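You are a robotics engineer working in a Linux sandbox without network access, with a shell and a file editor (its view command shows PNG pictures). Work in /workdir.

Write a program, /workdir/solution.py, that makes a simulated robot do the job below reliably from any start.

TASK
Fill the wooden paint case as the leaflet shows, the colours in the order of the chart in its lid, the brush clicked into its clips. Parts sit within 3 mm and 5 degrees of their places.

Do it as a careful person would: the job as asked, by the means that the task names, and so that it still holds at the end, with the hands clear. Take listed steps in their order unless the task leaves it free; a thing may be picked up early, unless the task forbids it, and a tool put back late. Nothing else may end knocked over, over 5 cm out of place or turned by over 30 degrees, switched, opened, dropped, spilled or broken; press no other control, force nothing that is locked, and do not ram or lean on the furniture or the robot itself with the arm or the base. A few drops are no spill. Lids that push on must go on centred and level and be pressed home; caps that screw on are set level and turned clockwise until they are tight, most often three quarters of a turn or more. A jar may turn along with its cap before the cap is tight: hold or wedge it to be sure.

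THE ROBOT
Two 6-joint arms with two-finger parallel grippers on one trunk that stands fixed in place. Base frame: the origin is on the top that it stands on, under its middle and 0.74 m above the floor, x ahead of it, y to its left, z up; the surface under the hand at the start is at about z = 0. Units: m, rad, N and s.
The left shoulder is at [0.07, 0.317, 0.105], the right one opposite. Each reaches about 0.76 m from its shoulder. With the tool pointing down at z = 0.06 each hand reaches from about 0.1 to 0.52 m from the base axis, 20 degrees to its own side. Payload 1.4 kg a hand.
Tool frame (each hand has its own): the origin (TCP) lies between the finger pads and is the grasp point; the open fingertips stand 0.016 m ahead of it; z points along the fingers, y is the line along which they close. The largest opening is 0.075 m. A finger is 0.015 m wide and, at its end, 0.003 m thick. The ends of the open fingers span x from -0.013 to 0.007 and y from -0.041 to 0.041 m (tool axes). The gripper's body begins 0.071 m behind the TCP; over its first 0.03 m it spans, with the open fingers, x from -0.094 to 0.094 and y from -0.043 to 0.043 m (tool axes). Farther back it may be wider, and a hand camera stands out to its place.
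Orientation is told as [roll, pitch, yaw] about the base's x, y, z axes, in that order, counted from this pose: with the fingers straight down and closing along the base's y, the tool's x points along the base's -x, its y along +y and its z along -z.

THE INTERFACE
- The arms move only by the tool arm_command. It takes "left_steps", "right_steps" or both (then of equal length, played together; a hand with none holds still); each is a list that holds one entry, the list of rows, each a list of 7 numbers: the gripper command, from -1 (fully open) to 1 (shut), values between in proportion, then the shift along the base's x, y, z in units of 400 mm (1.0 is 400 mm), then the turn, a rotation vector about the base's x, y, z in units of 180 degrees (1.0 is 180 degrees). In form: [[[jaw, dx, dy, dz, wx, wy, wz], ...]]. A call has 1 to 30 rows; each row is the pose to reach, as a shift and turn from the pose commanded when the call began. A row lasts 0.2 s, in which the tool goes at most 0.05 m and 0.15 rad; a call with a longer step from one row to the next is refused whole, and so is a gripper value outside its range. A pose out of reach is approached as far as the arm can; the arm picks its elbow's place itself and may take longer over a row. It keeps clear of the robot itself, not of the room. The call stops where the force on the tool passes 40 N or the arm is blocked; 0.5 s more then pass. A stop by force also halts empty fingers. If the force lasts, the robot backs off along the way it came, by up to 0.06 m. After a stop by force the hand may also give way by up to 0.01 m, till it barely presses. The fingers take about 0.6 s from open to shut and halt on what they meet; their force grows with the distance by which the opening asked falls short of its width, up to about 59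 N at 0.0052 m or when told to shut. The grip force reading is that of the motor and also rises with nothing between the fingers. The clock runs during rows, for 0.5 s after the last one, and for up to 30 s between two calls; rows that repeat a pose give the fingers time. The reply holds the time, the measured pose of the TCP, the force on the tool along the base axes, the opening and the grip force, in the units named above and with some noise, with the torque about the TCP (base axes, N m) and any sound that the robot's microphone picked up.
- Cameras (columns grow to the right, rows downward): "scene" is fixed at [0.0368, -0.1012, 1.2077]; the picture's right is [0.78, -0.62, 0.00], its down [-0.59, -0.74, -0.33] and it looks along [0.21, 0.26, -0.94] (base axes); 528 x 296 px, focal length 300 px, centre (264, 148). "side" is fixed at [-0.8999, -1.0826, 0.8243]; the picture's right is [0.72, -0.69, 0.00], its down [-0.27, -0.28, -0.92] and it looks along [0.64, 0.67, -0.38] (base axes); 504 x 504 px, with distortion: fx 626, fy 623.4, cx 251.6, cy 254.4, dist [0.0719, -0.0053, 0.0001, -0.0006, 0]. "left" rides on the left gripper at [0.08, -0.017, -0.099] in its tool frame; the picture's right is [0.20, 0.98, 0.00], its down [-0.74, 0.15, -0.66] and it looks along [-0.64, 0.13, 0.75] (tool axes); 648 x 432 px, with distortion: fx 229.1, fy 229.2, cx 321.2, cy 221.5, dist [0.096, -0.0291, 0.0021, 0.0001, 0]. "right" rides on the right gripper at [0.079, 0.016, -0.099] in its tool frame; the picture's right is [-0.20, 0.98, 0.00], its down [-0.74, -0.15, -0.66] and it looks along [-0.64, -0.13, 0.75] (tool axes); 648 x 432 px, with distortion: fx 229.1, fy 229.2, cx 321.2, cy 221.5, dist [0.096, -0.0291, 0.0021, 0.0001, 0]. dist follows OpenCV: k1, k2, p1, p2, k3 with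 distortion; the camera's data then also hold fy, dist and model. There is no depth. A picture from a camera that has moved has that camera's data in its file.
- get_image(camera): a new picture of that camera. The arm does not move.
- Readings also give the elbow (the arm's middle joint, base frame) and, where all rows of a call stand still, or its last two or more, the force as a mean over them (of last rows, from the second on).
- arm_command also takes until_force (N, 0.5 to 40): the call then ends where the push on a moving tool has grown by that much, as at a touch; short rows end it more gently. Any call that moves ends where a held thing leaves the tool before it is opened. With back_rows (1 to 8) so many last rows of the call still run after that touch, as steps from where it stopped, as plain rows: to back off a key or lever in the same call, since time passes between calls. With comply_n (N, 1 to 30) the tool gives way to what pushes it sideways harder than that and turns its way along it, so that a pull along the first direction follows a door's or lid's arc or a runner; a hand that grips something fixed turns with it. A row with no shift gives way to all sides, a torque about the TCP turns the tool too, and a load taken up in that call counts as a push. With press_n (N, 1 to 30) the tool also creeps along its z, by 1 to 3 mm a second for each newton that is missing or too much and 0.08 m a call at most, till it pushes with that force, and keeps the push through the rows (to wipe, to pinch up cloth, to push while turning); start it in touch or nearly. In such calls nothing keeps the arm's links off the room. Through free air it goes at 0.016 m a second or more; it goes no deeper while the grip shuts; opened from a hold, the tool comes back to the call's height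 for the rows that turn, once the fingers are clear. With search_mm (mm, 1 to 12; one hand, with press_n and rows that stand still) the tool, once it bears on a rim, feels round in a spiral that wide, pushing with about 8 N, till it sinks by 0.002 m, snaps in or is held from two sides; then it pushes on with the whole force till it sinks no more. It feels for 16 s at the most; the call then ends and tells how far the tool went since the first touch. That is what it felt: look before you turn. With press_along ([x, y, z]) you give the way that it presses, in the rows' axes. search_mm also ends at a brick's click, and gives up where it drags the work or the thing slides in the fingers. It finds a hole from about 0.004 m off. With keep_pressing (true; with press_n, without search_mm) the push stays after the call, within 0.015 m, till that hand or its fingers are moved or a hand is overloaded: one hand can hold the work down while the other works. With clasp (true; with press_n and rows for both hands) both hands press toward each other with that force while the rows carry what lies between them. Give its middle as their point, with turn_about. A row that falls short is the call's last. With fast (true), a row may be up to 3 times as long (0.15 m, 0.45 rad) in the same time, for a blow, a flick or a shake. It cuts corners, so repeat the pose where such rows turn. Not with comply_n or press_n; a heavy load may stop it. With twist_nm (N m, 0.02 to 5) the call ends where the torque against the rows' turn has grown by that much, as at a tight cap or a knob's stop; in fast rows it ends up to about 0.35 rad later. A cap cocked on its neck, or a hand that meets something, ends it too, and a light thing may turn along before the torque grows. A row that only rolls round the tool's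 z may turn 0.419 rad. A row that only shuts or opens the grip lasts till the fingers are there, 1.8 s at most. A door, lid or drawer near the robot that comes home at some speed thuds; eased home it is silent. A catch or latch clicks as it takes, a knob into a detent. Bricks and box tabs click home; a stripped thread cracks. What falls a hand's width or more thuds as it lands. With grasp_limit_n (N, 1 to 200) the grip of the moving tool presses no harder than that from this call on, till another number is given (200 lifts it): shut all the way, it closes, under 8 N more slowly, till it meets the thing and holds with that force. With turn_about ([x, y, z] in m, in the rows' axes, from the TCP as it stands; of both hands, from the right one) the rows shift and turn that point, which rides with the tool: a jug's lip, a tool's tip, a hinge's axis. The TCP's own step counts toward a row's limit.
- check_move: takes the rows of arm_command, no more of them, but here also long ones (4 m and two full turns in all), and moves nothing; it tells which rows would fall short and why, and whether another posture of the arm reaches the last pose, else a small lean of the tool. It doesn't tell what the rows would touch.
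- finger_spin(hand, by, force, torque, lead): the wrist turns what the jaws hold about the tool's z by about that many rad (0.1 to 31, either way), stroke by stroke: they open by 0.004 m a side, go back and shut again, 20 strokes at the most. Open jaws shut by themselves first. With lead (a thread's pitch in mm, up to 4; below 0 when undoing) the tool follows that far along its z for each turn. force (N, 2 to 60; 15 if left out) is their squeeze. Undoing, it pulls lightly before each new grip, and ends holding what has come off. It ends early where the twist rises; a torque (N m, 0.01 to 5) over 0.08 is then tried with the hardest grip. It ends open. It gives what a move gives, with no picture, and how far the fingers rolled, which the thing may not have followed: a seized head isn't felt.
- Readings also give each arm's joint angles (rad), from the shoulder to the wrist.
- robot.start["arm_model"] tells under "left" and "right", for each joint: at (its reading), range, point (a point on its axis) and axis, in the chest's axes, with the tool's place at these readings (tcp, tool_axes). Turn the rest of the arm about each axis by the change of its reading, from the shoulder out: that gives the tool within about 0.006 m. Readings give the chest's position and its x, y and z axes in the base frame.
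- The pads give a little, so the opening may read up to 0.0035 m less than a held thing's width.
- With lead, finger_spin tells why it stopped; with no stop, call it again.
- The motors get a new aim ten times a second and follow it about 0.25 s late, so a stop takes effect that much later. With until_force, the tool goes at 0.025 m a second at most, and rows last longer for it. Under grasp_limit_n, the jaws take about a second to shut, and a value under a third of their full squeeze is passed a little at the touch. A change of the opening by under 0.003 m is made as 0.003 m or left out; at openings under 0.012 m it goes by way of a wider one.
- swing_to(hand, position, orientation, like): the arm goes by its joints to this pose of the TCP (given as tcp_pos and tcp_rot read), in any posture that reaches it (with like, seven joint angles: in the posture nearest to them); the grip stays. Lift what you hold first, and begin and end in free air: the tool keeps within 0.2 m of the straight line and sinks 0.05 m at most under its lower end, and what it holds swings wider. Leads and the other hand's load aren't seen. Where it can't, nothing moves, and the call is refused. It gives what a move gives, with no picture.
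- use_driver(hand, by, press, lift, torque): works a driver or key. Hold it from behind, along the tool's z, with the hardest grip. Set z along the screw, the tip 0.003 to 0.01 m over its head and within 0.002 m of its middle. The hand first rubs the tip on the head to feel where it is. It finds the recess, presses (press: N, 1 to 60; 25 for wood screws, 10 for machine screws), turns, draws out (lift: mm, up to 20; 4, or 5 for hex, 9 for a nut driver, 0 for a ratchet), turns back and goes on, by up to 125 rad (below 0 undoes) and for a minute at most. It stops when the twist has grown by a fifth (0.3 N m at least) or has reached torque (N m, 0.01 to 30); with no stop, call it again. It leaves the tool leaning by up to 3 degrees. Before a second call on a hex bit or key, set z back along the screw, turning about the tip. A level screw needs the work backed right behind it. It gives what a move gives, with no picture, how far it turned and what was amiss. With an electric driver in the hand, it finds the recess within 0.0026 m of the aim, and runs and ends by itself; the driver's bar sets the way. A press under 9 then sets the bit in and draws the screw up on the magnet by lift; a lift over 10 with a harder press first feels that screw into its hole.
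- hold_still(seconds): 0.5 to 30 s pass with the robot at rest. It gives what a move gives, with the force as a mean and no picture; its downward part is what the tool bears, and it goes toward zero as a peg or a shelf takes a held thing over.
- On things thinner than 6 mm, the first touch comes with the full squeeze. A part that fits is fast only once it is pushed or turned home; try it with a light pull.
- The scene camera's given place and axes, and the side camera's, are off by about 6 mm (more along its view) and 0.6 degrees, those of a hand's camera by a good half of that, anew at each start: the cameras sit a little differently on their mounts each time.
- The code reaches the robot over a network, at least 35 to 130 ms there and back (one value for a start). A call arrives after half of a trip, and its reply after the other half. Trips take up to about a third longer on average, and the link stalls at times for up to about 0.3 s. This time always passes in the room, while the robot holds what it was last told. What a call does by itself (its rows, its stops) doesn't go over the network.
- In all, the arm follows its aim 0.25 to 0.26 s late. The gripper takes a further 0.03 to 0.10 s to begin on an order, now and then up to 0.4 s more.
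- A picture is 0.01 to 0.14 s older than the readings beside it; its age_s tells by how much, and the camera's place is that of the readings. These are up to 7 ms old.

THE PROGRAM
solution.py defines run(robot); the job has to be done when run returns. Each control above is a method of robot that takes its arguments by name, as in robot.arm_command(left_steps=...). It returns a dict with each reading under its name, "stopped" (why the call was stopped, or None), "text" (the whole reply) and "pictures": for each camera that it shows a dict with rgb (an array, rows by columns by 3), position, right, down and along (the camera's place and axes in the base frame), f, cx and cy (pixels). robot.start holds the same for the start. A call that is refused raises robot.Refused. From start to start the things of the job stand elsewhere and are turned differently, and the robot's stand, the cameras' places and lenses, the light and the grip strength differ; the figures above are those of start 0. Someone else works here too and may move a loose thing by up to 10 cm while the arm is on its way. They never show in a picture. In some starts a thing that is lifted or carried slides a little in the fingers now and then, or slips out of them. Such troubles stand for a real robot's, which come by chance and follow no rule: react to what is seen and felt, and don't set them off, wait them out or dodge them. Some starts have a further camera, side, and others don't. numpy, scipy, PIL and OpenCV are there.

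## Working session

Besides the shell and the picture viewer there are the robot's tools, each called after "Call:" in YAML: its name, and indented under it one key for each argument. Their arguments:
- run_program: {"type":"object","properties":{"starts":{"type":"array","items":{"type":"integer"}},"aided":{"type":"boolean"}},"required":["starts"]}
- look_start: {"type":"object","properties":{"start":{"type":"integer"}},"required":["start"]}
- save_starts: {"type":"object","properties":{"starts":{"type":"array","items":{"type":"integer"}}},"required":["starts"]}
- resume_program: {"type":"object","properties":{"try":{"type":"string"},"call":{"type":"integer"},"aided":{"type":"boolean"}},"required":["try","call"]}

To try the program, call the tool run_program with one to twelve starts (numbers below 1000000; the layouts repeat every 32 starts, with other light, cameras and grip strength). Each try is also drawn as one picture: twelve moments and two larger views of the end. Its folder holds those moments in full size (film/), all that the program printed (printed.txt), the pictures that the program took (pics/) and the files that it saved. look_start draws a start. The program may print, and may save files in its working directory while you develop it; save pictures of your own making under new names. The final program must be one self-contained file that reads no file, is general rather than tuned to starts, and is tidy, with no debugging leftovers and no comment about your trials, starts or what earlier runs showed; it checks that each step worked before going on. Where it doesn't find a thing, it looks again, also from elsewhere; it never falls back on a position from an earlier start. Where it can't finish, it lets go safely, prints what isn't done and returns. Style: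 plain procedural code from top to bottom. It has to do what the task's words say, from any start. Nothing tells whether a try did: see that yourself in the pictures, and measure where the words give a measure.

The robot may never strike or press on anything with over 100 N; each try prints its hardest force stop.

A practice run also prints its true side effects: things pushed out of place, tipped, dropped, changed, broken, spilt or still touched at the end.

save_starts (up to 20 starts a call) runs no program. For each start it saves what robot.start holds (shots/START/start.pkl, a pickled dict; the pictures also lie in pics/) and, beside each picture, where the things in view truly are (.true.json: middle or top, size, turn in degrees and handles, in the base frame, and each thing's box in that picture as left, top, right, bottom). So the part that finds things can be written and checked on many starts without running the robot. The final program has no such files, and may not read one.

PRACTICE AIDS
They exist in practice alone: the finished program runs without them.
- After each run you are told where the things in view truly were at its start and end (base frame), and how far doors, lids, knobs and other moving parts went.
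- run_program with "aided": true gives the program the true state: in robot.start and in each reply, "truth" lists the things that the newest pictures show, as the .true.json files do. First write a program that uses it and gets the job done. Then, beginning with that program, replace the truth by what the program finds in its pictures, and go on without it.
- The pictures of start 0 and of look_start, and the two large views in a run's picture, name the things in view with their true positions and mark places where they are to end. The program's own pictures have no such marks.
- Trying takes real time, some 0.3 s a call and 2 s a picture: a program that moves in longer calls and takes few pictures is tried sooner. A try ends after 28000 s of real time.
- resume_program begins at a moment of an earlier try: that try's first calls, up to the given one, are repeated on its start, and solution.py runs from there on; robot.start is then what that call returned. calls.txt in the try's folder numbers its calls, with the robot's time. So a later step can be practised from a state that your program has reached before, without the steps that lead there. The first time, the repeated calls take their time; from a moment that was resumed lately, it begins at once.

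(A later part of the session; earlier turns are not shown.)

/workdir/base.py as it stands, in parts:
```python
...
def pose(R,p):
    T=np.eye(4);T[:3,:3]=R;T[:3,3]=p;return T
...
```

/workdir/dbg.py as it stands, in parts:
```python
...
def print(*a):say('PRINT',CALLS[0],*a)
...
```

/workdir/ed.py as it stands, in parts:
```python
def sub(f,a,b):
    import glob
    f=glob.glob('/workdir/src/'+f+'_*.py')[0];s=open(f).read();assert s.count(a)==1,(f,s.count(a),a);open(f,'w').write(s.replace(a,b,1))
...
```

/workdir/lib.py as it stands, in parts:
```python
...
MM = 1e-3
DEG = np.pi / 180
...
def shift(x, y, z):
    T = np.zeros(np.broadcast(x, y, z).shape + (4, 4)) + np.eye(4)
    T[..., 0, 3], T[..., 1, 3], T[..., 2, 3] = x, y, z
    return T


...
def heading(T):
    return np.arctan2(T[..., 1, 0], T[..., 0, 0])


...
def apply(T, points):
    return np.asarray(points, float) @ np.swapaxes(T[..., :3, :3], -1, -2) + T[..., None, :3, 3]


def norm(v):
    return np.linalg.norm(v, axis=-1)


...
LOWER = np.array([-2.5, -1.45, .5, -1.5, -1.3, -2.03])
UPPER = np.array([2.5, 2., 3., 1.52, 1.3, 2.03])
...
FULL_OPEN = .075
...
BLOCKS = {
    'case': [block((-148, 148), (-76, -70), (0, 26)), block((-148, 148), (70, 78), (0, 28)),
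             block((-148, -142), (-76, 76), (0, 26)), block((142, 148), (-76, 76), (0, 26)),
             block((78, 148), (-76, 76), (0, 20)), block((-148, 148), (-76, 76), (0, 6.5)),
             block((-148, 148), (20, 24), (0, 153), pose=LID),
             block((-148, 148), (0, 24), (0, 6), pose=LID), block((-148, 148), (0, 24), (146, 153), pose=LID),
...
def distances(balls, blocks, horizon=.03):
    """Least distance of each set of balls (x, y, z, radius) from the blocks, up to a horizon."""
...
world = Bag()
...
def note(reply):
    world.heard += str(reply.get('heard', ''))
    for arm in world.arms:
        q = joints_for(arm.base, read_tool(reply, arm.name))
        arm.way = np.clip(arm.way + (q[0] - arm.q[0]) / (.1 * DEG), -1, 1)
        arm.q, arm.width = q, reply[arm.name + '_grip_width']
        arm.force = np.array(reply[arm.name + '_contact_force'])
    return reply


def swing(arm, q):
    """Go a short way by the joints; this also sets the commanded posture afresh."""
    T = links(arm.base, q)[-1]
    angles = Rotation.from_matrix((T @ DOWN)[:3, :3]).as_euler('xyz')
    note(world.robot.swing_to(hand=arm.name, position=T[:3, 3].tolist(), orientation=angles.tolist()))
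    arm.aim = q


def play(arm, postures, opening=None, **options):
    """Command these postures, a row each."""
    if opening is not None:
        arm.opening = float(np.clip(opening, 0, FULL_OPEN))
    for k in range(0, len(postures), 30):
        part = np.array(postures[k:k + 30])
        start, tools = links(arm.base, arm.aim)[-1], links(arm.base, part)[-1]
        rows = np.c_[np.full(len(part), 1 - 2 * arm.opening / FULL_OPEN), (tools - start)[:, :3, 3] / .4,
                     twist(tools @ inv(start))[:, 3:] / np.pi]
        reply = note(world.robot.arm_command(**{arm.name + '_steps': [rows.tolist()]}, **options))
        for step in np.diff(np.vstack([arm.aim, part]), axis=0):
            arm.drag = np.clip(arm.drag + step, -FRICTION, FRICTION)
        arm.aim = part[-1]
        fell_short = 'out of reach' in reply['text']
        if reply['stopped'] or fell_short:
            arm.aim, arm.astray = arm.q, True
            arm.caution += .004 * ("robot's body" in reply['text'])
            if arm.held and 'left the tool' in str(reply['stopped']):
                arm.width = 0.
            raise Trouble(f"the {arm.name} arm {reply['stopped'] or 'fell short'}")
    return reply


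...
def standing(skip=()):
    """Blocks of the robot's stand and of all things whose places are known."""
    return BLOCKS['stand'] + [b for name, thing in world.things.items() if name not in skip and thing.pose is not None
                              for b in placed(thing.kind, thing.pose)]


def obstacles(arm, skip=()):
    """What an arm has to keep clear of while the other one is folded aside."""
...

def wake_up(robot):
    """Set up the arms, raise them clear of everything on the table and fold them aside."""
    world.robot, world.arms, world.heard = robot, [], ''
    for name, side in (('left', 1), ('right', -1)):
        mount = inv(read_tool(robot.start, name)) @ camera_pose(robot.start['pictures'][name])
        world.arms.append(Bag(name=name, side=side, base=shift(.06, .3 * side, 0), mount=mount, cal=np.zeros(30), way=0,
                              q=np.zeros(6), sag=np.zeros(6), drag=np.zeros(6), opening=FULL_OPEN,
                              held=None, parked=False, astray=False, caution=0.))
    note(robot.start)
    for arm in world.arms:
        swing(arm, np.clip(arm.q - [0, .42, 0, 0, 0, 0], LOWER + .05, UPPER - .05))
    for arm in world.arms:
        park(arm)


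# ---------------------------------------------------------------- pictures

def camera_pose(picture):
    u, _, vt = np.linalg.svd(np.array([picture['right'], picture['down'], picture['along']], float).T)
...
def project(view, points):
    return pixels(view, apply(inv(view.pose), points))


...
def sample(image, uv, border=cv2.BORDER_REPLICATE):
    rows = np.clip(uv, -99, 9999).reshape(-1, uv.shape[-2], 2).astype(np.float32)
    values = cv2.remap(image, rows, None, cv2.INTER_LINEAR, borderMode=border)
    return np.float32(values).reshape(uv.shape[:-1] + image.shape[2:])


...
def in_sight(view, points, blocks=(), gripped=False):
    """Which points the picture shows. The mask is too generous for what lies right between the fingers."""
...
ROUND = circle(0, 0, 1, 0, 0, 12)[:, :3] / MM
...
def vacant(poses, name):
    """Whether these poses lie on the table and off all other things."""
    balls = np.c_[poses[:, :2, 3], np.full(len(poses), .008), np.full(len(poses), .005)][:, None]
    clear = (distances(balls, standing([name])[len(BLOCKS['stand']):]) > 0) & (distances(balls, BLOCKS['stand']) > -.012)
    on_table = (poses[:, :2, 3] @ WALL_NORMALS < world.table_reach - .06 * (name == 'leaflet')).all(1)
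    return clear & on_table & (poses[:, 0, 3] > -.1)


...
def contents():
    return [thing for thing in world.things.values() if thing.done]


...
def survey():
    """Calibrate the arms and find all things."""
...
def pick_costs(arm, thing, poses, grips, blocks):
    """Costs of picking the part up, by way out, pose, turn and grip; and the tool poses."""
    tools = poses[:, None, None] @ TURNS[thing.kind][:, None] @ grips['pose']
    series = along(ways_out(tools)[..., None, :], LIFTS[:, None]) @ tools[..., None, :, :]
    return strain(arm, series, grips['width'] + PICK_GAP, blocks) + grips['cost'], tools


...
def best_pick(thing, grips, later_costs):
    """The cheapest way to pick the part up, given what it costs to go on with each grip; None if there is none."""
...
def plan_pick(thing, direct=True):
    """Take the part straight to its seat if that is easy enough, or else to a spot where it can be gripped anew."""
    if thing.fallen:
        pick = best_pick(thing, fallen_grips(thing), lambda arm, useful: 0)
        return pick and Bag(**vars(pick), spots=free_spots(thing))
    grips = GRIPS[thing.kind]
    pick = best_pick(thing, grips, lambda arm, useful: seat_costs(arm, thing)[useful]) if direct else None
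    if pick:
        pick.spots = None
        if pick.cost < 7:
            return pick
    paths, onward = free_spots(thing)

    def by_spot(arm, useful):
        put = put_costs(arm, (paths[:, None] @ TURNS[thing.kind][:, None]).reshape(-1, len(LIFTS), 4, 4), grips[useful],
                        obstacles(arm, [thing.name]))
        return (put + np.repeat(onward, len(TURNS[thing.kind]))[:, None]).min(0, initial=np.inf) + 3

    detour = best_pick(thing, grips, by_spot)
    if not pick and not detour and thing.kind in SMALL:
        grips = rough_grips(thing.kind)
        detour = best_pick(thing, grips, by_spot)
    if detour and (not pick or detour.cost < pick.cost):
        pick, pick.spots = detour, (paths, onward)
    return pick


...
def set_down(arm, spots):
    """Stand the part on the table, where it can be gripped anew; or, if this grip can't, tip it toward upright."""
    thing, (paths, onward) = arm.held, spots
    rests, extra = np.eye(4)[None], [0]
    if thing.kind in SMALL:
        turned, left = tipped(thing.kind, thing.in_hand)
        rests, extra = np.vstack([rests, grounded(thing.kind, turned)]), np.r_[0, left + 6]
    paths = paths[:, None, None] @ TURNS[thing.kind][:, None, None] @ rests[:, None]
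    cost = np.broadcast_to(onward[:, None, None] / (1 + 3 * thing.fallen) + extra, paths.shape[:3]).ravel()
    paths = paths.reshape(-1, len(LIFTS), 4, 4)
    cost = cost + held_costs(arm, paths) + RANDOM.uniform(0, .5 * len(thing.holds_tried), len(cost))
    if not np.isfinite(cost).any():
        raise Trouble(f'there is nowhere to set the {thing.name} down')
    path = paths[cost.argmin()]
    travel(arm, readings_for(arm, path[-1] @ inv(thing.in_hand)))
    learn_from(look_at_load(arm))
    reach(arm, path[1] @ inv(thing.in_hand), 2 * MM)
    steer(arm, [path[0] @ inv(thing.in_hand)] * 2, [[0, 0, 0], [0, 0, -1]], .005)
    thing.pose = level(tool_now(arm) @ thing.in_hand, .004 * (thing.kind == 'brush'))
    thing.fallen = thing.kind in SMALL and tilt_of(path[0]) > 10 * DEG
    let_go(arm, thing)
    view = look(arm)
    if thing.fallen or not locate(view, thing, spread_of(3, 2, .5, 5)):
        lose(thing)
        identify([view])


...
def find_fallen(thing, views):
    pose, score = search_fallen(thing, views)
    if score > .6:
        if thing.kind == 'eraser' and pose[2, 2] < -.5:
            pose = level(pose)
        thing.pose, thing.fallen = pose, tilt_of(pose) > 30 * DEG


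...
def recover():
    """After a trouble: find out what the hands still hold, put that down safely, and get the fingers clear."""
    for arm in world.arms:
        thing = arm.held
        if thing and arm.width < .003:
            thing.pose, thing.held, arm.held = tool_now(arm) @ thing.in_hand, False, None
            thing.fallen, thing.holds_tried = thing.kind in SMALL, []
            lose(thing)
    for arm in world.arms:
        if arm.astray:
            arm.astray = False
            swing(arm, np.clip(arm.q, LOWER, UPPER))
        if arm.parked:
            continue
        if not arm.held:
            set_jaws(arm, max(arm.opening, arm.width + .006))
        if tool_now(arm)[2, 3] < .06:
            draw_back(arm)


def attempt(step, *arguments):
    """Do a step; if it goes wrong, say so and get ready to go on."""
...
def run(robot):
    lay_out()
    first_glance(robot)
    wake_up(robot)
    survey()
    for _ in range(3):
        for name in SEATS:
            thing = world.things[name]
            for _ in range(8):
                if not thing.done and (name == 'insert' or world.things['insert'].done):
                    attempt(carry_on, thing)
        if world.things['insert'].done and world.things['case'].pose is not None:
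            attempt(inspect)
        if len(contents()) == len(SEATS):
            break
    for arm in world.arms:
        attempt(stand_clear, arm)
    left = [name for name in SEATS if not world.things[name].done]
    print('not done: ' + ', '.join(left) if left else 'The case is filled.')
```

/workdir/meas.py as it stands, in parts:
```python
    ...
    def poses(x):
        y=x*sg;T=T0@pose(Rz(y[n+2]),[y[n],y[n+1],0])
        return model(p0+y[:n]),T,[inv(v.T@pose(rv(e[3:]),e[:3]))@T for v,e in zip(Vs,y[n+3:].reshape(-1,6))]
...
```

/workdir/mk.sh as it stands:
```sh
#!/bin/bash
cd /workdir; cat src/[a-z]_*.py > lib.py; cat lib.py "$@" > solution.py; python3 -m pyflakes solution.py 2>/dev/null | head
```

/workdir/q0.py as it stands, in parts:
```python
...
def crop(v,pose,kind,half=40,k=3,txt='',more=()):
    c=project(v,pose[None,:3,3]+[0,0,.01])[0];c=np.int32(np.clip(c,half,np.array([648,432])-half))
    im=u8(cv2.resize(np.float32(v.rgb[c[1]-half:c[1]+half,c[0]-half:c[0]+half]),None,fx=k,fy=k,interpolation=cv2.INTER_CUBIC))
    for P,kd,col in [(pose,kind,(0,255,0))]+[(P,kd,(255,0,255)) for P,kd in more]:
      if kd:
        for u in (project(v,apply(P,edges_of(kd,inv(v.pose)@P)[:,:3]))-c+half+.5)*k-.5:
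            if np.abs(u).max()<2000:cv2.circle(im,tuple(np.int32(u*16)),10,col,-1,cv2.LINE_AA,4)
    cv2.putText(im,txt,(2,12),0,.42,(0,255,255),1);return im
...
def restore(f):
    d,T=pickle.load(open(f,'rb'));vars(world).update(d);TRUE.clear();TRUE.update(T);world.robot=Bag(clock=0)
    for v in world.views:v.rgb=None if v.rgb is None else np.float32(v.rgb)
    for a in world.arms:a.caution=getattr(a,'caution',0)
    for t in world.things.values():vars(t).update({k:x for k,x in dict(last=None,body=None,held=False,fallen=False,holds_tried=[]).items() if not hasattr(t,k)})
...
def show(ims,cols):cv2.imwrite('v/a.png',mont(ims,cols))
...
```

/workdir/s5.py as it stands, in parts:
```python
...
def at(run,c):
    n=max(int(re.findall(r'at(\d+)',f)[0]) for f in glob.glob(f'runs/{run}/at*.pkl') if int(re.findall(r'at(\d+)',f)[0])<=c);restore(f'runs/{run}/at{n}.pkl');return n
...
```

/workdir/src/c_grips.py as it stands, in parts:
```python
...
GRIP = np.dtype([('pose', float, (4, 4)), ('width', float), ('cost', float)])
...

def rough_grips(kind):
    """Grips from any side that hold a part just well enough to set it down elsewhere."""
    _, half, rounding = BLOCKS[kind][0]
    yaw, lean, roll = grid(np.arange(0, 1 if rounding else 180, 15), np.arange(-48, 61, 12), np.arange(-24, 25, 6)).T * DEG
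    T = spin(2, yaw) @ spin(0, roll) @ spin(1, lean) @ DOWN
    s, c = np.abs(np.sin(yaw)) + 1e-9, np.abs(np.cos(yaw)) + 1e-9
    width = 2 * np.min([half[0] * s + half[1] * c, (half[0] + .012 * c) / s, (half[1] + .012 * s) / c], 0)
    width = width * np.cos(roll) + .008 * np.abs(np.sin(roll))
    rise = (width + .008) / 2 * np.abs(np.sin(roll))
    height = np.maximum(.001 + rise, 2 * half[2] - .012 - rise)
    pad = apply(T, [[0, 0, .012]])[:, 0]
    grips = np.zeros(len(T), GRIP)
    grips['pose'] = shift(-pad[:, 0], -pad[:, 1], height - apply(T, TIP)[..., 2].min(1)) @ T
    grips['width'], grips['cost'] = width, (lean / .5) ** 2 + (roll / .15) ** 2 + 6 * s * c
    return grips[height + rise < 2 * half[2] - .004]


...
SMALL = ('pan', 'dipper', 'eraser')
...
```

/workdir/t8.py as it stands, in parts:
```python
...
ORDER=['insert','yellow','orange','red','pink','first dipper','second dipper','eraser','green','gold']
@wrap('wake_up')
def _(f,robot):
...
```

```bash
cd /workdir; cat s5.py; cat dig.sh; cat q0.py | head -60; ls runs | tail -15; grep -h -i "eraser" runs/019_start{19,4,22}/log.txt | grep -E "FALLEN|DROP|DOWN" | cut -c1-200 | head -20
```

```text
from q0 import *
import sys,re
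def at(run,c):
    n=max(int(re.findall(r'at(\d+)',f)[0]) for f in glob.glob(f'runs/{run}/at*.pkl') if int(re.findall(r'at(\d+)',f)[0])<=c);restore(f'runs/{run}/at{n}.pkl');return n
def closest(arm,q,w,skip):
    b,h,t=arm_balls(arm,q[None],np.array([w]));out=[]
    for nm,B in(('body',b[0]),('hand',h[0]),('tips',t[0])):
        for th in world.things.values():
            if th.pose is None or th.name in skip:continue
            for k,bl in enumerate(placed(th.kind,th.pose)):
                d=distances(B[:,None],[bl]);i=d.argmin()
                if d[i]<.006:out.append((round(d[i]*1e3,1),nm,th.name,k,(apply(inv(true_tool(arm,q)),B[i:i+1,:3])[0]*1e3).round().astype(int).tolist()))
    return sorted(out)[:3]
if __name__=='__main__':
    run='018_start1';JL=pickle.load(open(f'runs/{run}/joints.pkl','rb'))
    for name,cs in(('pink',(161,162,165,173,174,175)),('purple',(193,194,197,206,207))):
        at(run,cs[0])
        for j in JL:
            if j[0] in cs:
                arm=world.arms[j[1]=='right'];print(name,j[0],j[4],j[5]*100,closest(arm,j[3],j[6]+.001,[name]))
    F=fits(run,(160,166,172,176,192,198,205,209))
    show([draw(e,(200,20,440,200),3,False) for e in F][::2]+[draw(e,(200,20,440,200),3,False) for e in F][1::2],4)
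    cv2.imwrite('v/a.png',cv2.resize(cv2.imread('v/a.png'),None,fx=.6,fy=.6,interpolation=cv2.INTER_AREA))
#!/bin/bash
# ./dig.sh RUN starts... : the unusual lines of the logs
r=$1; shift
for s in "$@"; do f=runs/${r}_start$s/log.txt; echo "== $s: $(grep -c ' IN ' $f) ins, $(grep -c MISSED $f) missed, $(grep -c SLID\  $f) slid, $(grep -c 'via spot' $f) via; $(tail -1 $f)"
grep -E "PRINT|!!|LOST|SLIDE|slid |CRASH|CAP|NO WAY|CLICK|FALLEN|seat [a-z ]+ False|missing \['" $f | grep -v "heard: snap" | sed -E 's/^ +//; s/ TRUE.*//' | cut -c1-${W:-110} | head -${N:-14}; done
from p0 import *
exec(open('dbg.py').read().split('def wrap')[0]);say=print
def replay(s):
    lay_out();st,log,r=pickle.load(open(f'runs/007_start{s}/log.pkl','rb'));setup(st);first_glance(Bag(start=st))
    for h,p,way,aim,q,tr in log:
        a=world.arms[h=='right'];a.way=way;world.views.append(as_view(p,a))
    TRUE.clear()
    for f in glob.glob(f'shots/{s}/pics/*.true.json'):
        for t in json.load(open(f))['things']:TRUE[t['name']]=t
    calibrate_on_colours()
    for v in world.views:extend_table(v)
    identify(world.views);world.robot=Bag(clock=0);calibrate_on_things()
def crop(v,pose,kind,half=40,k=3,txt='',more=()):
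    c=project(v,pose[None,:3,3]+[0,0,.01])[0];c=np.int32(np.clip(c,half,np.array([648,432])-half))
    im=u8(cv2.resize(np.float32(v.rgb[c[1]-half:c[1]+half,c[0]-half:c[0]+half]),None,fx=k,fy=k,interpolation=cv2.INTER_CUBIC))
    for P,kd,col in [(pose,kind,(0,255,0))]+[(P,kd,(255,0,255)) for P,kd in more]:
      if kd:
        for u in (project(v,apply(P,edges_of(kd,inv(v.pose)@P)[:,:3]))-c+half+.5)*k-.5:
            if np.abs(u).max()<2000:cv2.circle(im,tuple(np.int32(u*16)),10,col,-1,cv2.LINE_AA,4)
    cv2.putText(im,txt,(2,12),0,.42,(0,255,255),1);return im
def best_views(pose,n,but=None):
    q=sight_quality(np.array([v.pose for v in world.views]),pose[None,:3,3]+[0,0,.03],tall_blocks(but))[:,0];return [world.views[k] for k in np.argsort(-q)[:n]]
def restore(f):
    d,T=pickle.load(open(f,'rb'));vars(world).update(d);TRUE.clear();TRUE.update(T);world.robot=Bag(clock=0)
    for v in world.views:v.rgb=None if v.rgb is None else np.float32(v.rgb)
    for a in world.arms:a.caution=getattr(a,'caution',0)
    for t in world.things.values():vars(t).update({k:x for k,x in dict(last=None,body=None,held=False,fallen=False,holds_tried=[]).items() if not hasattr(t,k)})
def fits(run,calls=None):
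    F=pickle.load(open(f'runs/{run}/fits.pkl','rb'))
    F=[e for e in F if calls is None or e[2] in calls]
    for v,*_ in F:v.rgb=np.float32(cv2.imdecode(v.rgb,1));v.mask=cv2.imdecode(v.mask,0)
    return F
def draw(e,box=None,k=2,over=True):
    v,tag,c,F=e;x0,y0,x1,y1=box or (0,0,648,300)
    im=u8(cv2.resize(np.float32(v.rgb[y0:y1,x0:x1]),None,fx=k,fy=k,interpolation=cv2.INTER_CUBIC))
    for n,kd,g,P,s,sh in F if over else []:
        if P is not None:
            for u in (pixels(v,apply(P,edges_of(kd.strip('!'),P,'!' in kd)[:,:3]))-[x0,y0]+.5)*k-.5:
                if np.abs(u).max()<3000:cv2.circle(im,tuple(np.int32(u*16)),10,(0,255,0) if s>SUPPORT[kd.strip('!')] else (0,0,255),-1,cv2.LINE_AA,4)
    cv2.putText(im,f'{tag} c{c} '+' '.join(f'{n[:3]} {s:.2f}' for n,kd,g,P,s,sh in F if s is not None),(2,12),0,.45,(0,255,255),1);return im
def show(ims,cols):cv2.imwrite('v/a.png',mont(ims,cols))
def misses(view,T,edges,reach=2.):
    offsets,strength,slope=edge_profiles(view,T,edges,reach+.5)
    peaks=(strength[:,1:-1]>=strength[:,:-2])&(strength[:,1:-1]>strength[:,2:])
    k=(peaks*np.minimum(strength[:,1:-1],40)*np.exp(-(offsets[1:-1]/reach)**2)).argmax(1)
    a,b,c=(strength[np.arange(len(k)),k+j] for j in range(3))
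    miss=offsets[k+1]+.25*np.clip((a-c)/np.minimum(a-2*b+c,-1e-6),-1,1);found=peaks[np.arange(len(k)),k]&(b>4)
    return miss,found*np.minimum(b/15,1),slope,b
def tune(items,model,p,sd,rounds=8):
    # items: [view,T_cam,blocks,spread]; model(p,eye)->edges (same rows for all p)
    p=np.array(p,float)
    for r in range(rounds):
        H=np.diag(np.array(sd,float)**-2.);g=np.zeros(len(p));tot=[]
        for it in items:
            v,T,bl,sp=it;eye=inv(T)[:3,3];E=model(p,eye);ok=in_sight(v,apply(v.pose@T,E[:,:3]),bl)
            if ok.sum()<16:continue
            E=E[ok];m,w,S,_=misses(v,T,E,3 if r<2 else 2);w=w/(1+(m/(1.2 if r<3 else .6))**2)**2
            Jp=np.array([((model(p+1e-3*e,eye)[ok,:3]-E[:,:3])*S[:,:3]).sum(1)/1e-3 for e in np.eye(len(p))]).T
            A=np.c_[S,E[:,9]];W=inv(sp);P0=np.zeros((7,7));P0[:6,:6]=W.T@W*.16;P0[6,6]=2
            AA=A.T@(A*w[:,None])+P0;AJ=A.T@(Jp*w[:,None]);Am=A.T@(w*m)
018_start5
018_start6
018_start9
019_start0
019_start1
019_start13
019_start19
019_start2
019_start22
019_start3
019_start4
019_start5
019_start6
019_start7
019_start9
DROP eraser 670 [348.7 -160.3 77.4]
   c681 FALLEN eraser 0.54 ('[369.2 -196.4 26.0]', 'up', '[-0.0 0.0 -1.0]') last [348.7 -160.2 77.5]  1.4s
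   c688 FALLEN eraser 0.59 ('[369.3 -195.9 0.0]', 'up', '[0.0 0.0 1.0]') last [348.7 -160.2 77.5]  2.1s
   c696 FALLEN eraser 0.57 ('[369.3 -196.5 0.0]', 'up', '[0.0 0.0 1.0]') last [348.7 -160.2 77.5]  2.7s
DROP eraser 766 [180.4 -226.2 102.2]
   c774 FALLEN eraser 0.66 ('[233.1 -287.2 7.0]', 'up', '[0.0 1.0 0.0]') last [180.1 -225.9 102.1]  1.3s
eraser call 774 ('right', 4.9, 'w', 40, 'lean', 32, 'FALLEN', 'via spot') 2.5s
   c792 DOWN eraser True 
   c798 FALLEN eraser 0.64 ('[435.6 -313.9 26.0]', 'up', '[-0.0 0.0 -1.0]') last [441.6 -314.3 0.0]  1.3s
   c849 DOWN eraser False 
DROP eraser 689 [213.0 -148.5 95.0]
   c698 FALLEN eraser 0.61 ('[162.4 -177.9 7.0]', 'up', '[0.0 1.0 0.0]') last [212.4 -148.6 95.5]  1.5s
eraser call 698 ('right', 7.9, 'w', 40, 'lean', 24, 'FALLEN', 'via spot') 3.0s
   c715 DOWN eraser True 
   c721 FALLEN eraser 0.67 ('[403.4 -484.0 0.0]', 'up', '[0.0 0.0 1.0]') last [404.0 -487.1 0.0]  1.3s
```

```bash
cd /workdir; for d in runs/019_start*; do echo $d $(tail -1 $d/log.txt | cut -c1-150); done; grep -n -E "brown" runs/019_start5/log.txt | head -8 | cut -c1-160; ls runs/019_start5 | tr '\n' ' '
```

```text
runs/019_start0 DONE 19 []
runs/019_start1 DONE 15 ['red', 'brown', 'white', 'brush']
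runs/019_start13 DONE 13 ['teal', 'white', 'first dipper', 'second dipper', 'eraser', 'brush']
runs/019_start19 DONE 7 ['second dipper', 'green', 'gold']
runs/019_start2 DONE 19 []
runs/019_start22 DONE 8 ['green', 'gold']
runs/019_start3 DONE 19 []
runs/019_start4 DONE 7 ['first dipper', 'green', 'gold']
runs/019_start5 DONE 18 ['brown']
runs/019_start6 DONE 19 []
runs/019_start7 DONE 19 []
runs/019_start9 DONE 19 []
207:brown call 386 None 3.0s
209:PRINT 386 the brown cannot be gripped
210:brown call 387 None 3.0s
212:PRINT 387 the brown cannot be gripped
213:brown call 388 None 3.0s
215:PRINT 388 the brown cannot be gripped
216:brown call 389 None 3.1s
218:PRINT 389 the brown cannot be gripped
at108.pkl at133.pkl at155.pkl at182.pkl at207.pkl at237.pkl at258.pkl at282.pkl at304.pkl at334.pkl at386.pkl at387.pkl at388.pkl at389.pkl at390.pkl at391.pkl at392.pkl at393.pkl at394.pkl at415.pkl at438.pkl at465.pkl at496.pkl at520.pkl at53.pkl at538.pkl at561.pkl at598.pkl at599.pkl at600.pkl at601.pkl at602.pkl at603.pkl at604.pkl at605.pkl at615.pkl at616.pkl at617.pkl at618.pkl at619.pkl at620.pkl at621.pkl at622.pkl at76.pkl at80.pkl calls.txt end.pkl film film.png fits.pkl joints.pkl log.txt pics printed.txt solution.py survey.pkl 
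```

```bash
cd /workdir; cat > v1.py <<'E'
from s5 import *
at('019_start5',386)
t=world.things['brown'];print(t.pose[:3,3]*1e3,heading(t.pose)/DEG)
for o in world.things.values():
    if o.pose is not None and norm((o.pose-t.pose)[:2,3])<.12 and o is not t:print(o.name,o.pose[:3,3]*1e3)
G=rough_grips('pan');print(len(G))
for dx in (0,.004,.007,.010,-.004,-.007,-.01):
    g=G.copy();x=g['pose'][:,:3,0]*[1,1,0];x/=norm(x)[:,None];g['pose'][:,:3,3]+=x*dx
    for arm in world.arms[1:]:
        c,_=pick_costs(arm,t,t.pose[None],g,obstacles(arm,['brown']));m=c.min((0,1,2));print(dx,arm.name,np.isfinite(m).sum(),m.min().round(1),arm.caution)
E
python3 v1.py
```

```text
[ 108.  -222.4   -0. ] 163.62179954040658
eraser [ 129.8 -283.5    0. ]
620
0 right 0 inf 0.0
0.004 right 0 inf 0.0
0.007 right 0 inf 0.0
0.01 right 0 inf 0.0
-0.004 right 0 inf 0.0
-0.007 right 0 inf 0.0
-0.01 right 5 3.5 0.0
```

```bash
cd /workdir; cat ed.py; cat > e_.py <<'E'
from ed import *
sub('g','''    balls = np.c_[poses[:, :2, 3], np.full(len(poses), .008), np.full(len(poses), .005)][:, None]
    clear = (distances(balls, standing([name])[len(BLOCKS['stand']):]) > 0) & (distances(balls, BLOCKS['stand']) > -.012)
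''','''    balls = np.c_[poses[:, :2, 3], np.full(len(poses), .008), np.full(len(poses), .005)][:, None]
    others = standing([name] + [thing.name for thing in contents() if name == 'case'])[len(BLOCKS['stand']):]
    clear = (distances(balls, others) > 0) & (distances(balls, BLOCKS['stand']) > -.012)
''')
sub('c','''def rough_grips(kind):
    """Grips from any side that hold a part just well enough to set it down elsewhere."""
''','''def rough_grips(kind, off_centre=0):
    """Grips from any side that hold a part just well enough to set it down elsewhere; off centre, 1 is at its end."""
''')
sub('c','''    pad = apply(T, [[0, 0, .012]])[:, 0]
    grips = np.zeros(len(T), GRIP)
''','''    offset = off_centre * (half[0] * c + half[1] * s - .7 * rounding)
    pad = apply(T, [[0, 0, .012]])[:, 0] + offset[:, None] * np.c_[np.cos(yaw), np.sin(yaw), 0 * yaw]
    grips = np.zeros(len(T), GRIP)
''')
sub('c','''    return grips[height + rise < 2 * half[2] - .004]''','''    return grips[(height + rise < 2 * half[2] - .004) & (abs(off_centre) * s * c < .25)]''')
sub('i','''    if not pick and not detour and thing.kind in SMALL:
        grips = rough_grips(thing.kind)
        detour = best_pick(thing, grips, by_spot)
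''','''    for off_centre in (0, .5, -.5, .85, -.85):
        if not pick and not detour and thing.kind in SMALL:
            grips = rough_grips(thing.kind, off_centre)
            detour = best_pick(thing, grips, by_spot)
''')
sub('j','''    rests, extra = np.eye(4)[None], [0]
''','''    rests, extra = shift(0, 0, np.array([0, 5 * MM])), [0, 8]
''')
sub('j','''np.r_[0, left + 6]''','''np.r_[extra, left + 6]''')
sub('z','''    for arm in world.arms:
        if arm.astray:
            arm.astray = False
            swing(arm, np.clip(arm.q, LOWER, UPPER))
        if arm.parked:
''','''    for arm in world.arms:
        if arm.parked:
''')
sub('d','''    if opening is not None:
        arm.opening = float(np.clip(opening, 0, FULL_OPEN))
''','''    if arm.astray:
        arm.astray = False
        swing(arm, np.clip(arm.q, LOWER, UPPER))
    if opening is not None:
        arm.opening = float(np.clip(opening, 0, FULL_OPEN))
''')
sub('d','''def wake_up(robot):
    """Set up the arms, raise them clear of everything on the table and fold them aside."""
''','''def set_up_arms(robot):
''')
sub('d','''    note(robot.start)
    for arm in world.arms:
        swing(arm, np.clip(arm.q - [0, .42, 0, 0, 0, 0], LOWER + .05, UPPER - .05))
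''','''    note(robot.start)
    for arm in world.arms:
        arm.aim = arm.q


def wake_up():
    """Raise the arms clear of everything on the table and fold them aside."""
    for arm in world.arms:
        swing(arm, np.clip(arm.q - [0, .42, 0, 0, 0, 0], LOWER + .05, UPPER - .05))
''')
sub('z','''    wake_up(robot)
    survey()
''','''    set_up_arms(robot)
    attempt(wake_up)
    attempt(survey)
    world.surveyed = True
''')
sub('z','''        if world.things['insert'].done and world.things['case'].pose is not None:
''','''        if contents() and world.things['case'].pose is not None and not any(arm.held for arm in world.arms):
''')
sub('z','''    if score > .6:
''','''    if score > (.6 if thing.kind == 'pan' else .43):
''')
E
python3 e_.py && sed -i "s/@wrap('wake_up')/@wrap('set_up_arms')/" t8.py && ./mk.sh && cat > v1.py <<'E'
from s5 import *
at('019_start5',386)
t=world.things['brown'];import time;t0=time.time();p=plan_pick(t);print(p.cost,p.grip['width'],p.hold.round(3),time.time()-t0)
E
python3 v1.py; grep -n "wake_up" *.py | grep -v "^lib\|^solution" | head
```

```text
def sub(f,a,b):
    import glob
    f=glob.glob('/workdir/src/'+f+'_*.py')[0];s=open(f).read();assert s.count(a)==1,(f,s.count(a),a);open(f,'w').write(s.replace(a,b,1))
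def cut(f,a,b,new):
    import glob
    f=glob.glob('/workdir/src/'+f+'_*.py')[0];s=open(f).read();i=s.index(a);j=s.index(b,i+1) if b else len(s);open(f,'w').write(s[:i]+new+s[j:])
9.902316171443456 0.04098498688886696 [[ 0.9  0.3  0.4 -0. ]
 [ 0.2 -1.   0.1 -0. ]
 [ 0.4 -0.  -0.9  0. ]
 [ 0.   0.   0.   1. ]] 4.61322808265686
e_.py:48:sub('d','''def wake_up(robot):
e_.py:60:def wake_up():
e_.py:65:sub('z','''    wake_up(robot)
e_.py:68:    attempt(wake_up)
t1.py:4:    wake_up(robot);log=[]
t2.py:5:    wake_up(robot);log=[]
t3.py:2:    robot=Spy(robot);lay_out();first_glance(robot);wake_up(robot);survey();report()
t4.py:2:    robot=Spy(robot);lay_out();first_glance(robot);wake_up(robot);survey();report();save('survey')
t7.py:3:    lay_out();first_glance(robot);wake_up(robot);out=[]
```

```bash
cd /workdir; cat src/f_fit.py | sed -n 1,215p
```

```text
# ---------------------------------------------------------------- edges of the things (mm)
# A row holds a point, the edge's direction, the outward direction, and the contrast:
# 1 if the inner side is the brighter, -1 if the darker, 0 if that varies.

def line(a, b, outward, contrast, step=3):
    a, b = np.array(a, float), np.array(b, float)
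    length = norm(b - a)
    points = a + np.linspace(1.5, length - 1.5, max(3, int(length / step)))[:, None] * (b - a) / length
    return np.c_[points * MM, np.tile(np.r_[(b - a) / length, outward, contrast], (len(points), 1))]


def rectangle(x, y, half_x, half_y, z, contrast, step=3):
    return np.vstack([edge for s in (-1, 1) for edge in (
        line([x - half_x, y + s * half_y, z], [x + half_x, y + s * half_y, z], [0, s, 0], contrast, step),
        line([x + s * half_x, y - half_y, z], [x + s * half_x, y + half_y, z], [s, 0, 0], contrast, step))])


def circle(x, y, radius, z, contrast, count=32):
    a = np.arange(count) * 2 * np.pi / count
    c, s, zero = np.cos(a), np.sin(a), 0 * a
    return np.c_[np.c_[x + radius * c, y + radius * s, z + zero] * MM, -s, c, zero, c, s, zero, contrast + zero]


def moved_edges(T, edges):
    return np.c_[apply(T, edges[:, :3]), edges[:, 3:6] @ T[:3, :3].T, edges[:, 6:9] @ T[:3, :3].T, edges[:, 9]]


WELLS = [(30 * k - 90, y) for y in (38, -38) for k in range(7)]
SWATCHES = [(30 * k - 122, z) for z in (114.7, 51.2) for k in range(7)]
BRUSH_OUTLINE = [(-85, 1.55), (-35, 3.85), (41, 3.7), (64, 3.3), (70, 3.95), (77, 2.5), (85, .2)]
CHART_PLANE = LID @ shift(0, 20.6 * MM, 0) @ spin(0, 90.35 * DEG)
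EDGES = {
    'case': np.vstack([rectangle(0, 0, 148, 76, 26, 0, 7), rectangle(0, 0, 142.3, 70.1, 26, -1, 7),
                       line([78, -70, 19.5], [78, 70, 19.5], [-1, 0, 0], 0, 6), rectangle(110, -50, 20.6, 7.6, 19.5, -1, 5),
                       circle(110, 46, 20.6, 19.5, -1, 20), circle(110, -2, 20.6, 19.5, -1, 20)]
                      + [moved_edges(CHART_PLANE, rectangle(x, z, 12.4, 19.7, 0, -1, 9)) for x, z in SWATCHES[:13]]),
    'insert': np.vstack([rectangle(0, 0, 109.4, 69.4, 10, 1, 6)]
                        + [rectangle(x, y, 12.45, 18.4, 10, -1, 6) for x, y in WELLS]),
    'dipper': np.vstack([circle(0, 0, 20, 34, 1), circle(0, 0, 19, 34, -1)]),
    'eraser': np.vstack([rectangle(0, 0, 19.75, 6.65, 25.6, 0, 2)]),
    'brush': np.vstack([line([x, s * r, 0], [next_x, s * next_r, 0], [0, s, 0], 0)
                        for (x, r), (next_x, next_r) in zip(BRUSH_OUTLINE, BRUSH_OUTLINE[1:]) for s in (-1, 1)]
                       + [line([40.6, -3, 3.5], [40.6, 3, 3.5], [1, 0, 0], -1, 1), line([63, -3, 3.1], [63, 3, 3.1], [1, 0, 0], 1, 1),
                          line([-85.2, -2, 0], [-85.2, 2, 0], [-1, 0, 0], 0, 1)]),
}



def solid(corners):
    """Edges of a convex body; each row also holds the normals of the two faces that meet there."""
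    hull = ConvexHull(corners)
    normals, edges = hull.equations[:, :3], []
    for i, j in [(i, j) for i, others in enumerate(hull.neighbors) for j in others if i < j and normals[i] @ normals[j] < .999]:
        edge = line(*hull.points[np.intersect1d(hull.simplices[i], hull.simplices[j])], normals[i] + normals[j], 0)
        edges.append(np.c_[edge, np.tile(np.r_[normals[i], normals[j]], (len(edge), 1))])
    return np.vstack(edges)


def showing(edges, eye):
    """Which edges of a convex body an eye sees: its outline, and the sharp ones within."""
    first, second = (((eye[..., None, :] - edges[:, :3]) * edges[:, k:k + 3]).sum(-1) > 0 for k in (10, 13))
    return (first ^ second) | first & second & ((edges[:, 10:13] * edges[:, 13:]).sum(1) < .5)


SOLIDS = {'pan': solid(np.vstack([grid([-12, 12], [-18, 18], [2, 14.9]), grid([-10, 10], [-18, 18], [0])])),
          'eraser': solid(grid([-19.8, 19.8], [-6.8, 6.8], [.2, 25.8])),
          'dipper': solid(np.vstack([circle(0, 0, 20.1, z, 0, 20)[:, :3] / MM for z in (0, 34)]))}

# The share of a thing's edge points that a picture has to bear out.
SUPPORT = {'case': .55, 'insert': .55, 'pan': .65, 'dipper': .42, 'eraser': .7, 'brush': .6}


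def pan_edges(eye, white):
    """A pan is a slab of paint on a white body; seen from low down, the paint hides the rim behind it."""
    body = SOLIDS['pan'][showing(SOLIDS['pan'], eye), :10]
    edges = [body[body[:, 2] < 14 * MM]]
    for k, (x, y) in enumerate([(12, 18), (18, 12)] * 2):
        side = spin(2, k * np.pi / 2)
        _, out, up = eye @ side[:3, :3] / MM - [0, y, 15]
        rim, z = up > (.3 * out if out > 0 else -out), 15 if out > 0 else 15.9
        if not white or not rim and out < 0:
            edges.append(moved_edges(side, line([2 - x, y - 2, z], [x - 2, y - 2, z], [0, 1, 0], -1 * (rim or out > 0))))
        if rim:
            edges.append(moved_edges(side, line([-x, y, 14.8], [x, y, 14.8], [0, 1, 0], out < 0 and not white)))
    return np.vstack(edges)


def edges_of(kind, seen, fallen=False, white=False):
    """A thing's edges when it has this pose in the camera's frame; outlines change with the side it is seen from."""
    eye = inv(seen)[:3, 3]
    if fallen:
        return SOLIDS[kind][showing(SOLIDS[kind], eye), :10]
    if kind == 'brush':
        return moved_edges(spin(0, np.arctan2(-eye[1], eye[2])), EDGES[kind])
    if kind != 'pan':
        return EDGES[kind]
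    edges = pan_edges(eye, white)
    return edges[np.abs(edges[:, 3:6] @ eye) < .93 * norm(eye)]


def finger_edges(width):
    edges = []
    for s in (-1, 1):
        def at(x, y, z):
            return [x, s * (width / 2 / MM + y), z]
        knee = at(7.41, 7.07, -12.25)
        edges += [line(at(7.15, 2.41, 15.1), knee, [0, s, 0], -1, 2), line(knee, at(7.83, 17.36, -37.97), [0, s, 0], -1, 2),
                  line(at(-9.5, 0, 10.57), at(-27.5, 0, -13.84), [0, -s, 0], -1, 2),
                  line(at(7.23, -1.1, 14.22), at(7.23, 2.7, 14.22), [0, 0, 1], -1)]
    return np.vstack(edges)


# ---------------------------------------------------------------- fitting a thing's edges to a picture

def pixels(view, P):
    """Pixels of points that are given in the camera's frame."""
    z = np.maximum(P[..., 2], 1e-4)
    x, y = P[..., 0] / z, P[..., 1] / z
    r = np.minimum(x * x + y * y, 3.)
    k1, k2, p1, p2, _ = view.lens
    gain = 1 + r * (k1 + k2 * r)
    return np.stack([x * gain + 2 * p1 * x * y + p2 * (r + 2 * x * x),
                     y * gain + 2 * p2 * x * y + p1 * (r + 2 * y * y)], -1) * view.focal + view.centre


def project(view, points):
    return pixels(view, apply(inv(view.pose), points))


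def on_level(view, uv, z):
    """Where the rays of these pixels meet the height z, and how steeply."""
    rays = cv2.undistortPoints(((np.reshape(uv, (-1, 1, 2)) - view.centre) / view.focal), np.eye(3), view.lens)[:, 0]
    rays = np.c_[rays, np.ones(len(rays))] @ view.pose[:3, :3].T
    return view.pose[:3, 3] + rays * (z - view.pose[2, 3]) / np.minimum(rays[:, 2:], -1e-3), -rays[:, 2] / norm(rays)


def sample(image, uv, border=cv2.BORDER_REPLICATE):
    rows = np.clip(uv, -99, 9999).reshape(-1, uv.shape[-2], 2).astype(np.float32)
    values = cv2.remap(image, rows, None, cv2.INTER_LINEAR, borderMode=border)
    return np.float32(values).reshape(uv.shape[:-1] + image.shape[2:])


def open_area(view):
    """Mask of the picture without the hand itself."""
    mask = np.pad(np.ones(np.array(view.rgb.shape[:2]) - 8, np.uint8), 4)
    if view.arm:
        points = finger_points(view.width)[:, :3].reshape(2, -1, 8, 3)
        parts = [finger[k:k + 2].reshape(-1, 3) for finger in points for k in range(len(finger) - 1)]
        for part in parts + [grid([-.096, .003], np.linspace(-.05, .05, 5), [-.057, -.085])]:
            hull = cv2.convexHull(np.int32(np.round(pixels(view, apply(inv(true_mount(view.arm)), part)))))
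            cv2.fillConvexPoly(mask, hull, 0)
        mask = cv2.erode(mask, np.ones((5, 5), np.uint8))
    return mask


def in_sight(view, points, blocks=(), gripped=False):
    """Which points the picture shows. The mask is too generous for what lies right between the fingers."""
    if gripped:
        tool, half = view.pose @ inv(true_mount(view.arm)), view.width / 2 / MM
        blocks = blocks + [block((-30, 9), y, (-60, 17), pose=tool) for y in ((half - .5, half + 9), (-half - 9, .5 - half))]
    shrunk = [(pose, half - .0012 - .15 * np.array([r, r, 0]), r) for pose, half, r in blocks]
    seen = gripped | (sample(view.mask, project(view, points), cv2.BORDER_CONSTANT) > 0)
    return seen & (apply(inv(view.pose), points)[:, 2] > .03) & ~hidden(view.pose[None, :3, 3], points, shrunk)[0]


def edge_profiles(view, T, edges, reach):
    """Edge strength across each edge point, and how the point moves across with the pose T (in the camera's frame)."""
    E = moved_edges(T, edges)
    uv = pixels(view, E[:, :3])
    along = pixels(view, E[:, :3] + E[:, 3:6] * 1e-4) - uv
    along /= norm(along)[:, None] + 1e-12
    across = along[:, ::-1] * [1, -1]
    across *= np.where(((pixels(view, E[:, :3] + E[:, 6:9] * 1e-4) - uv) * across).sum(1) < 0, -1, 1)[:, None]
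    slope = ((pixels(view, apply(T @ motion(np.eye(6) * 1e-5), edges[:, :3])) - uv) * across).sum(2).T / 1e-5
    offsets = np.arange(-reach - 1, reach + 1.1, .5)
    strip = sum(sample(view.rgb, (uv + k * along)[:, None] + offsets[:, None] * across[:, None]) for k in (-1, 0, 1)) / 3
    step = strip[:, :-4] - strip[:, 4:]
    strength = np.where(edges[:, 9:] == 0, norm(step) / 1.7, step.mean(2) * edges[:, 9:])
    return offsets[2:-2], strength, slope


def fit_edges(view, T, edges, spread):
    """Fit a pose in the camera's frame that is known to within spread (a 6 x 6 root of its covariance).

    Returns the pose, the share of the edge points that were found, and the picture's evidence:
    rows and residuals that weigh a small change of the pose.
    """
    guess = T
    slope = edge_profiles(view, T, edges, 1)[2]
    reach = int(np.clip(2.5 * np.percentile(norm(slope @ spread), 90), 3, 40))
    offsets, strength, slope = edge_profiles(view, T, edges, reach)
    best, scale = np.zeros(6), 1.
    for _ in range(1 + int(np.log2(reach / 2))):
        width = 1 + 2 * int(reach * scale / 6)
        smooth = cv2.dilate(np.sqrt(np.clip(strength, 3, 40)).astype(np.float32), np.ones((1, width), np.uint8))
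        tries = np.vstack([best, best + scale * RANDOM.normal(size=(1200, 6))])
        index = np.clip(np.round((tries @ (slope @ spread).T + reach) * 2).astype(int), 0, len(offsets) - 1)
        best = tries[(smooth[np.arange(len(edges)), index].mean(1) - .03 * (tries ** 2).sum(1)).argmax()]
        scale /= 2
    T = T @ motion(spread @ best)
    to_prior = np.linalg.inv(spread)
    for reach in (3, 2.5, 2, 1.5, 1.5):
        offsets, strength, slope = edge_profiles(view, T, edges, reach + .5)
        peaks = (strength[:, 1:-1] >= strength[:, :-2]) & (strength[:, 1:-1] > strength[:, 2:])
        k = (peaks * np.minimum(strength[:, 1:-1], 40) * np.exp(-(offsets[1:-1] / reach) ** 2)).argmax(1)
        a, b, c = (strength[np.arange(len(k)), k + j] for j in range(3))
        miss = offsets[k + 1] + .25 * np.clip((a - c) / np.minimum(a - 2 * b + c, -1e-6), -1, 1)
        found = peaks[np.arange(len(k)), k] & (b > 4)
        weight = found * np.minimum(b / 15, 1) / (1 + (miss / (.45 * reach)) ** 2) ** 2
        weight *= min(1, 6 / np.sqrt(len(edges))) / .4 ** 2
        rows = np.c_[slope, edges[:, 9]]
        info = rows.T @ (rows * weight[:, None]) + np.diag([0] * 6 + [1 / .3 ** 2])
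        pull = rows.T @ (weight * miss)
        info, pull = info[:6, :6] - np.outer(info[6, :6], info[6, :6]) / info[6, 6], pull[:6] - info[6, :6] * pull[6] / info[6, 6]
```

```bash
cd /workdir; cat > v2.py <<'E'
from q0 import *
import re
def load(run,c):
    restore(f'runs/{run}/fallen{c}.pkl');name,V,P,sc=pickle.load(open(f'runs/{run}/fallen{c}v.pkl','rb'))
    for v in V:
        v.rgb=np.float32(cv2.imdecode(v.rgb,1));v.mask=cv2.imdecode(v.mask,0);v.arm=world.arms[v.hand=='right']
    return world.things[name],V,P,sc
CASES=[]
for s in (19,4,22):
    for l in open(f'runs/019_start{s}/log.txt'):
        m=re.match(r'\s+c(\d+) FALLEN (\w+ dipper) ([\d.]+)',l)
        if m:CASES.append((f'019_start{s}',int(m[1]),m[2],float(m[3])))
if __name__=='__main__':
    ims=[]
    for run,c,n,sc in CASES:
        t,V,P,_=load(run,c)
        if sc<.4:continue
        mid=P@shift(0,0,.017)
        V=sorted(V,key=lambda v:norm((v.pose-P)[:3,3]))
        V=[v for v in V if in_sight(v,mid[None,:3,3],standing([t.name]))[0]][:2]
        ims+=[crop(v,mid@shift(0,0,0),None,36,2,'%s %d %.2f up%.0f'%(run[9:],c,sc,P[2,2])) for v in V]
    print(len(CASES),len(ims));show(ims[:60],10)
E
python3 v2.py
```

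```text
45 82
```

View /workdir/v/a.png

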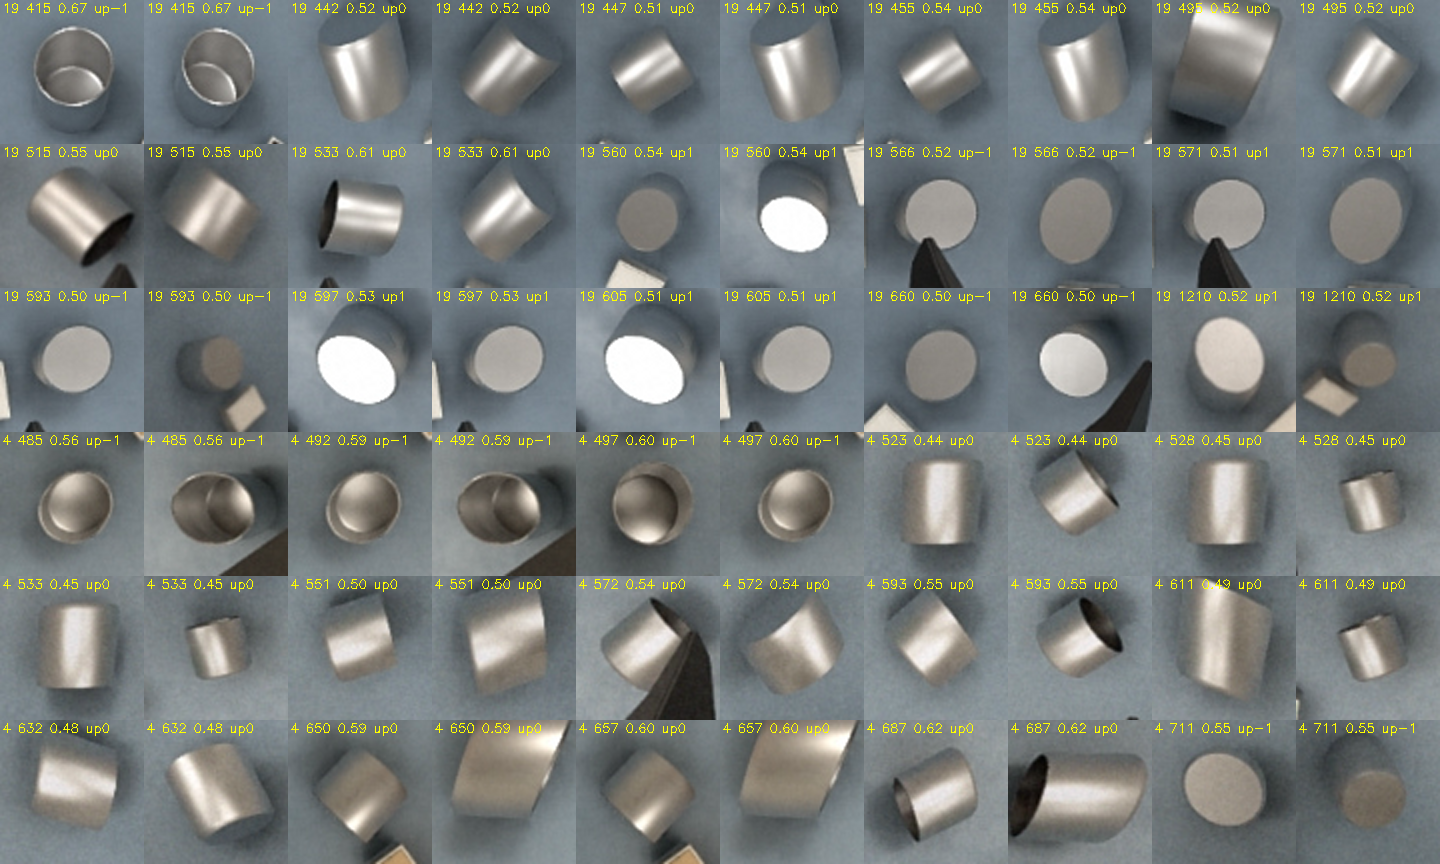

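```bash
cd /workdir; cat > v3.py <<'E'
from v2 import *
for run,c,n,sc in CASES:
    if sc<.4:continue
    t,V,P,_=load(run,c);out=[]
    for z,side in((34,1),(0,-1)):
        o=[]
        for v in V:
            pts=apply(P,(np.vstack([ROUND*14,ROUND[::2]*7])+[0,0,z])*MM);ray=v.pose[:3,3]-pts.mean(0)
            cs=side*ray@P[:3,2]/norm(ray)
            if cs>.2 and in_sight(v,pts,standing([t.name])).all():
                L=np.log(sample(v.rgb,project(v,pts)).mean(1)+10);o.append('%.1f:%.2f/%.1f'%(cs,L.std(),L.mean()-v.table[2]))
        out.append(' '.join(o[:3]))
    print(run[9:],c,'up%2.0f'%P[2,2],'TOP',out[0],'| BOT',out[1])
E
python3 v3.py | awk 'NR%2==1 || NR<8' | cut -c1-130
```

```text
19 415 up-1 TOP  | BOT 0.7:0.13/-0.4 0.8:0.14/-0.1 0.9:0.16/-0.1
19 442 up 0 TOP 0.3:0.03/-0.3 0.4:0.02/-0.3 | BOT 
19 447 up 0 TOP 0.3:0.03/-0.3 0.4:0.02/-0.3 | BOT 0.2:0.36/-1.6
19 455 up 0 TOP 0.3:0.02/-0.3 0.4:0.02/-0.3 | BOT 0.2:0.35/-1.6
19 495 up 0 TOP 0.3:0.03/-0.3 | BOT 0.3:0.36/-1.4
19 515 up 0 TOP  | BOT 0.3:0.23/-1.5 0.5:0.22/-1.4 0.4:0.29/-1.6
19 533 up 0 TOP 0.3:0.03/-0.3 | BOT 0.2:0.37/-1.3
19 566 up-1 TOP  | BOT 0.9:0.02/-0.0 0.8:0.00/0.6 1.0:0.03/0.0
19 593 up-1 TOP  | BOT 0.8:0.02/0.0 1.0:0.02/0.3
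19 605 up 1 TOP 0.8:0.02/0.0 1.0:0.02/0.3 0.8:0.00/0.6 | BOT 
19 1210 up 1 TOP 0.9:0.02/0.6 0.7:0.01/-0.0 0.9:0.03/0.5 | BOT 
4 492 up-1 TOP  | BOT 0.8:0.13/-0.3 1.0:0.26/-0.0 0.9:0.28/-0.5
4 523 up 0 TOP 0.4:0.14/-0.3 | BOT 
4 533 up 0 TOP 0.4:0.15/-0.3 | BOT 
4 572 up 0 TOP  | BOT 0.4:0.03/-0.3
4 611 up 0 TOP 0.3:0.22/-0.2 | BOT 
4 650 up 0 TOP  | BOT 
4 687 up 0 TOP  | BOT 0.3:0.23/-1.3
4 718 up-1 TOP  | BOT 0.8:0.03/-0.1 0.9:0.06/-0.1 1.0:0.04/0.1
22 468 up 0 TOP  | BOT 0.2:0.35/-0.4 0.4:0.31/-0.7 0.2:0.40/-0.8
22 497 up-1 TOP  | BOT 0.9:0.05/0.1 0.9:0.02/0.3 1.0:0.03/0.0
22 525 up-1 TOP  | BOT 0.9:0.01/0.4 1.0:0.02/0.3 0.9:0.02/0.6
22 565 up 1 TOP 0.9:0.02/0.5 0.7:0.03/-0.0 0.9:0.01/0.4 | BOT 
22 607 up 1 TOP 0.7:0.07/0.3 1.0:0.04/0.2 1.0:0.07/0.3 | BOT 
```

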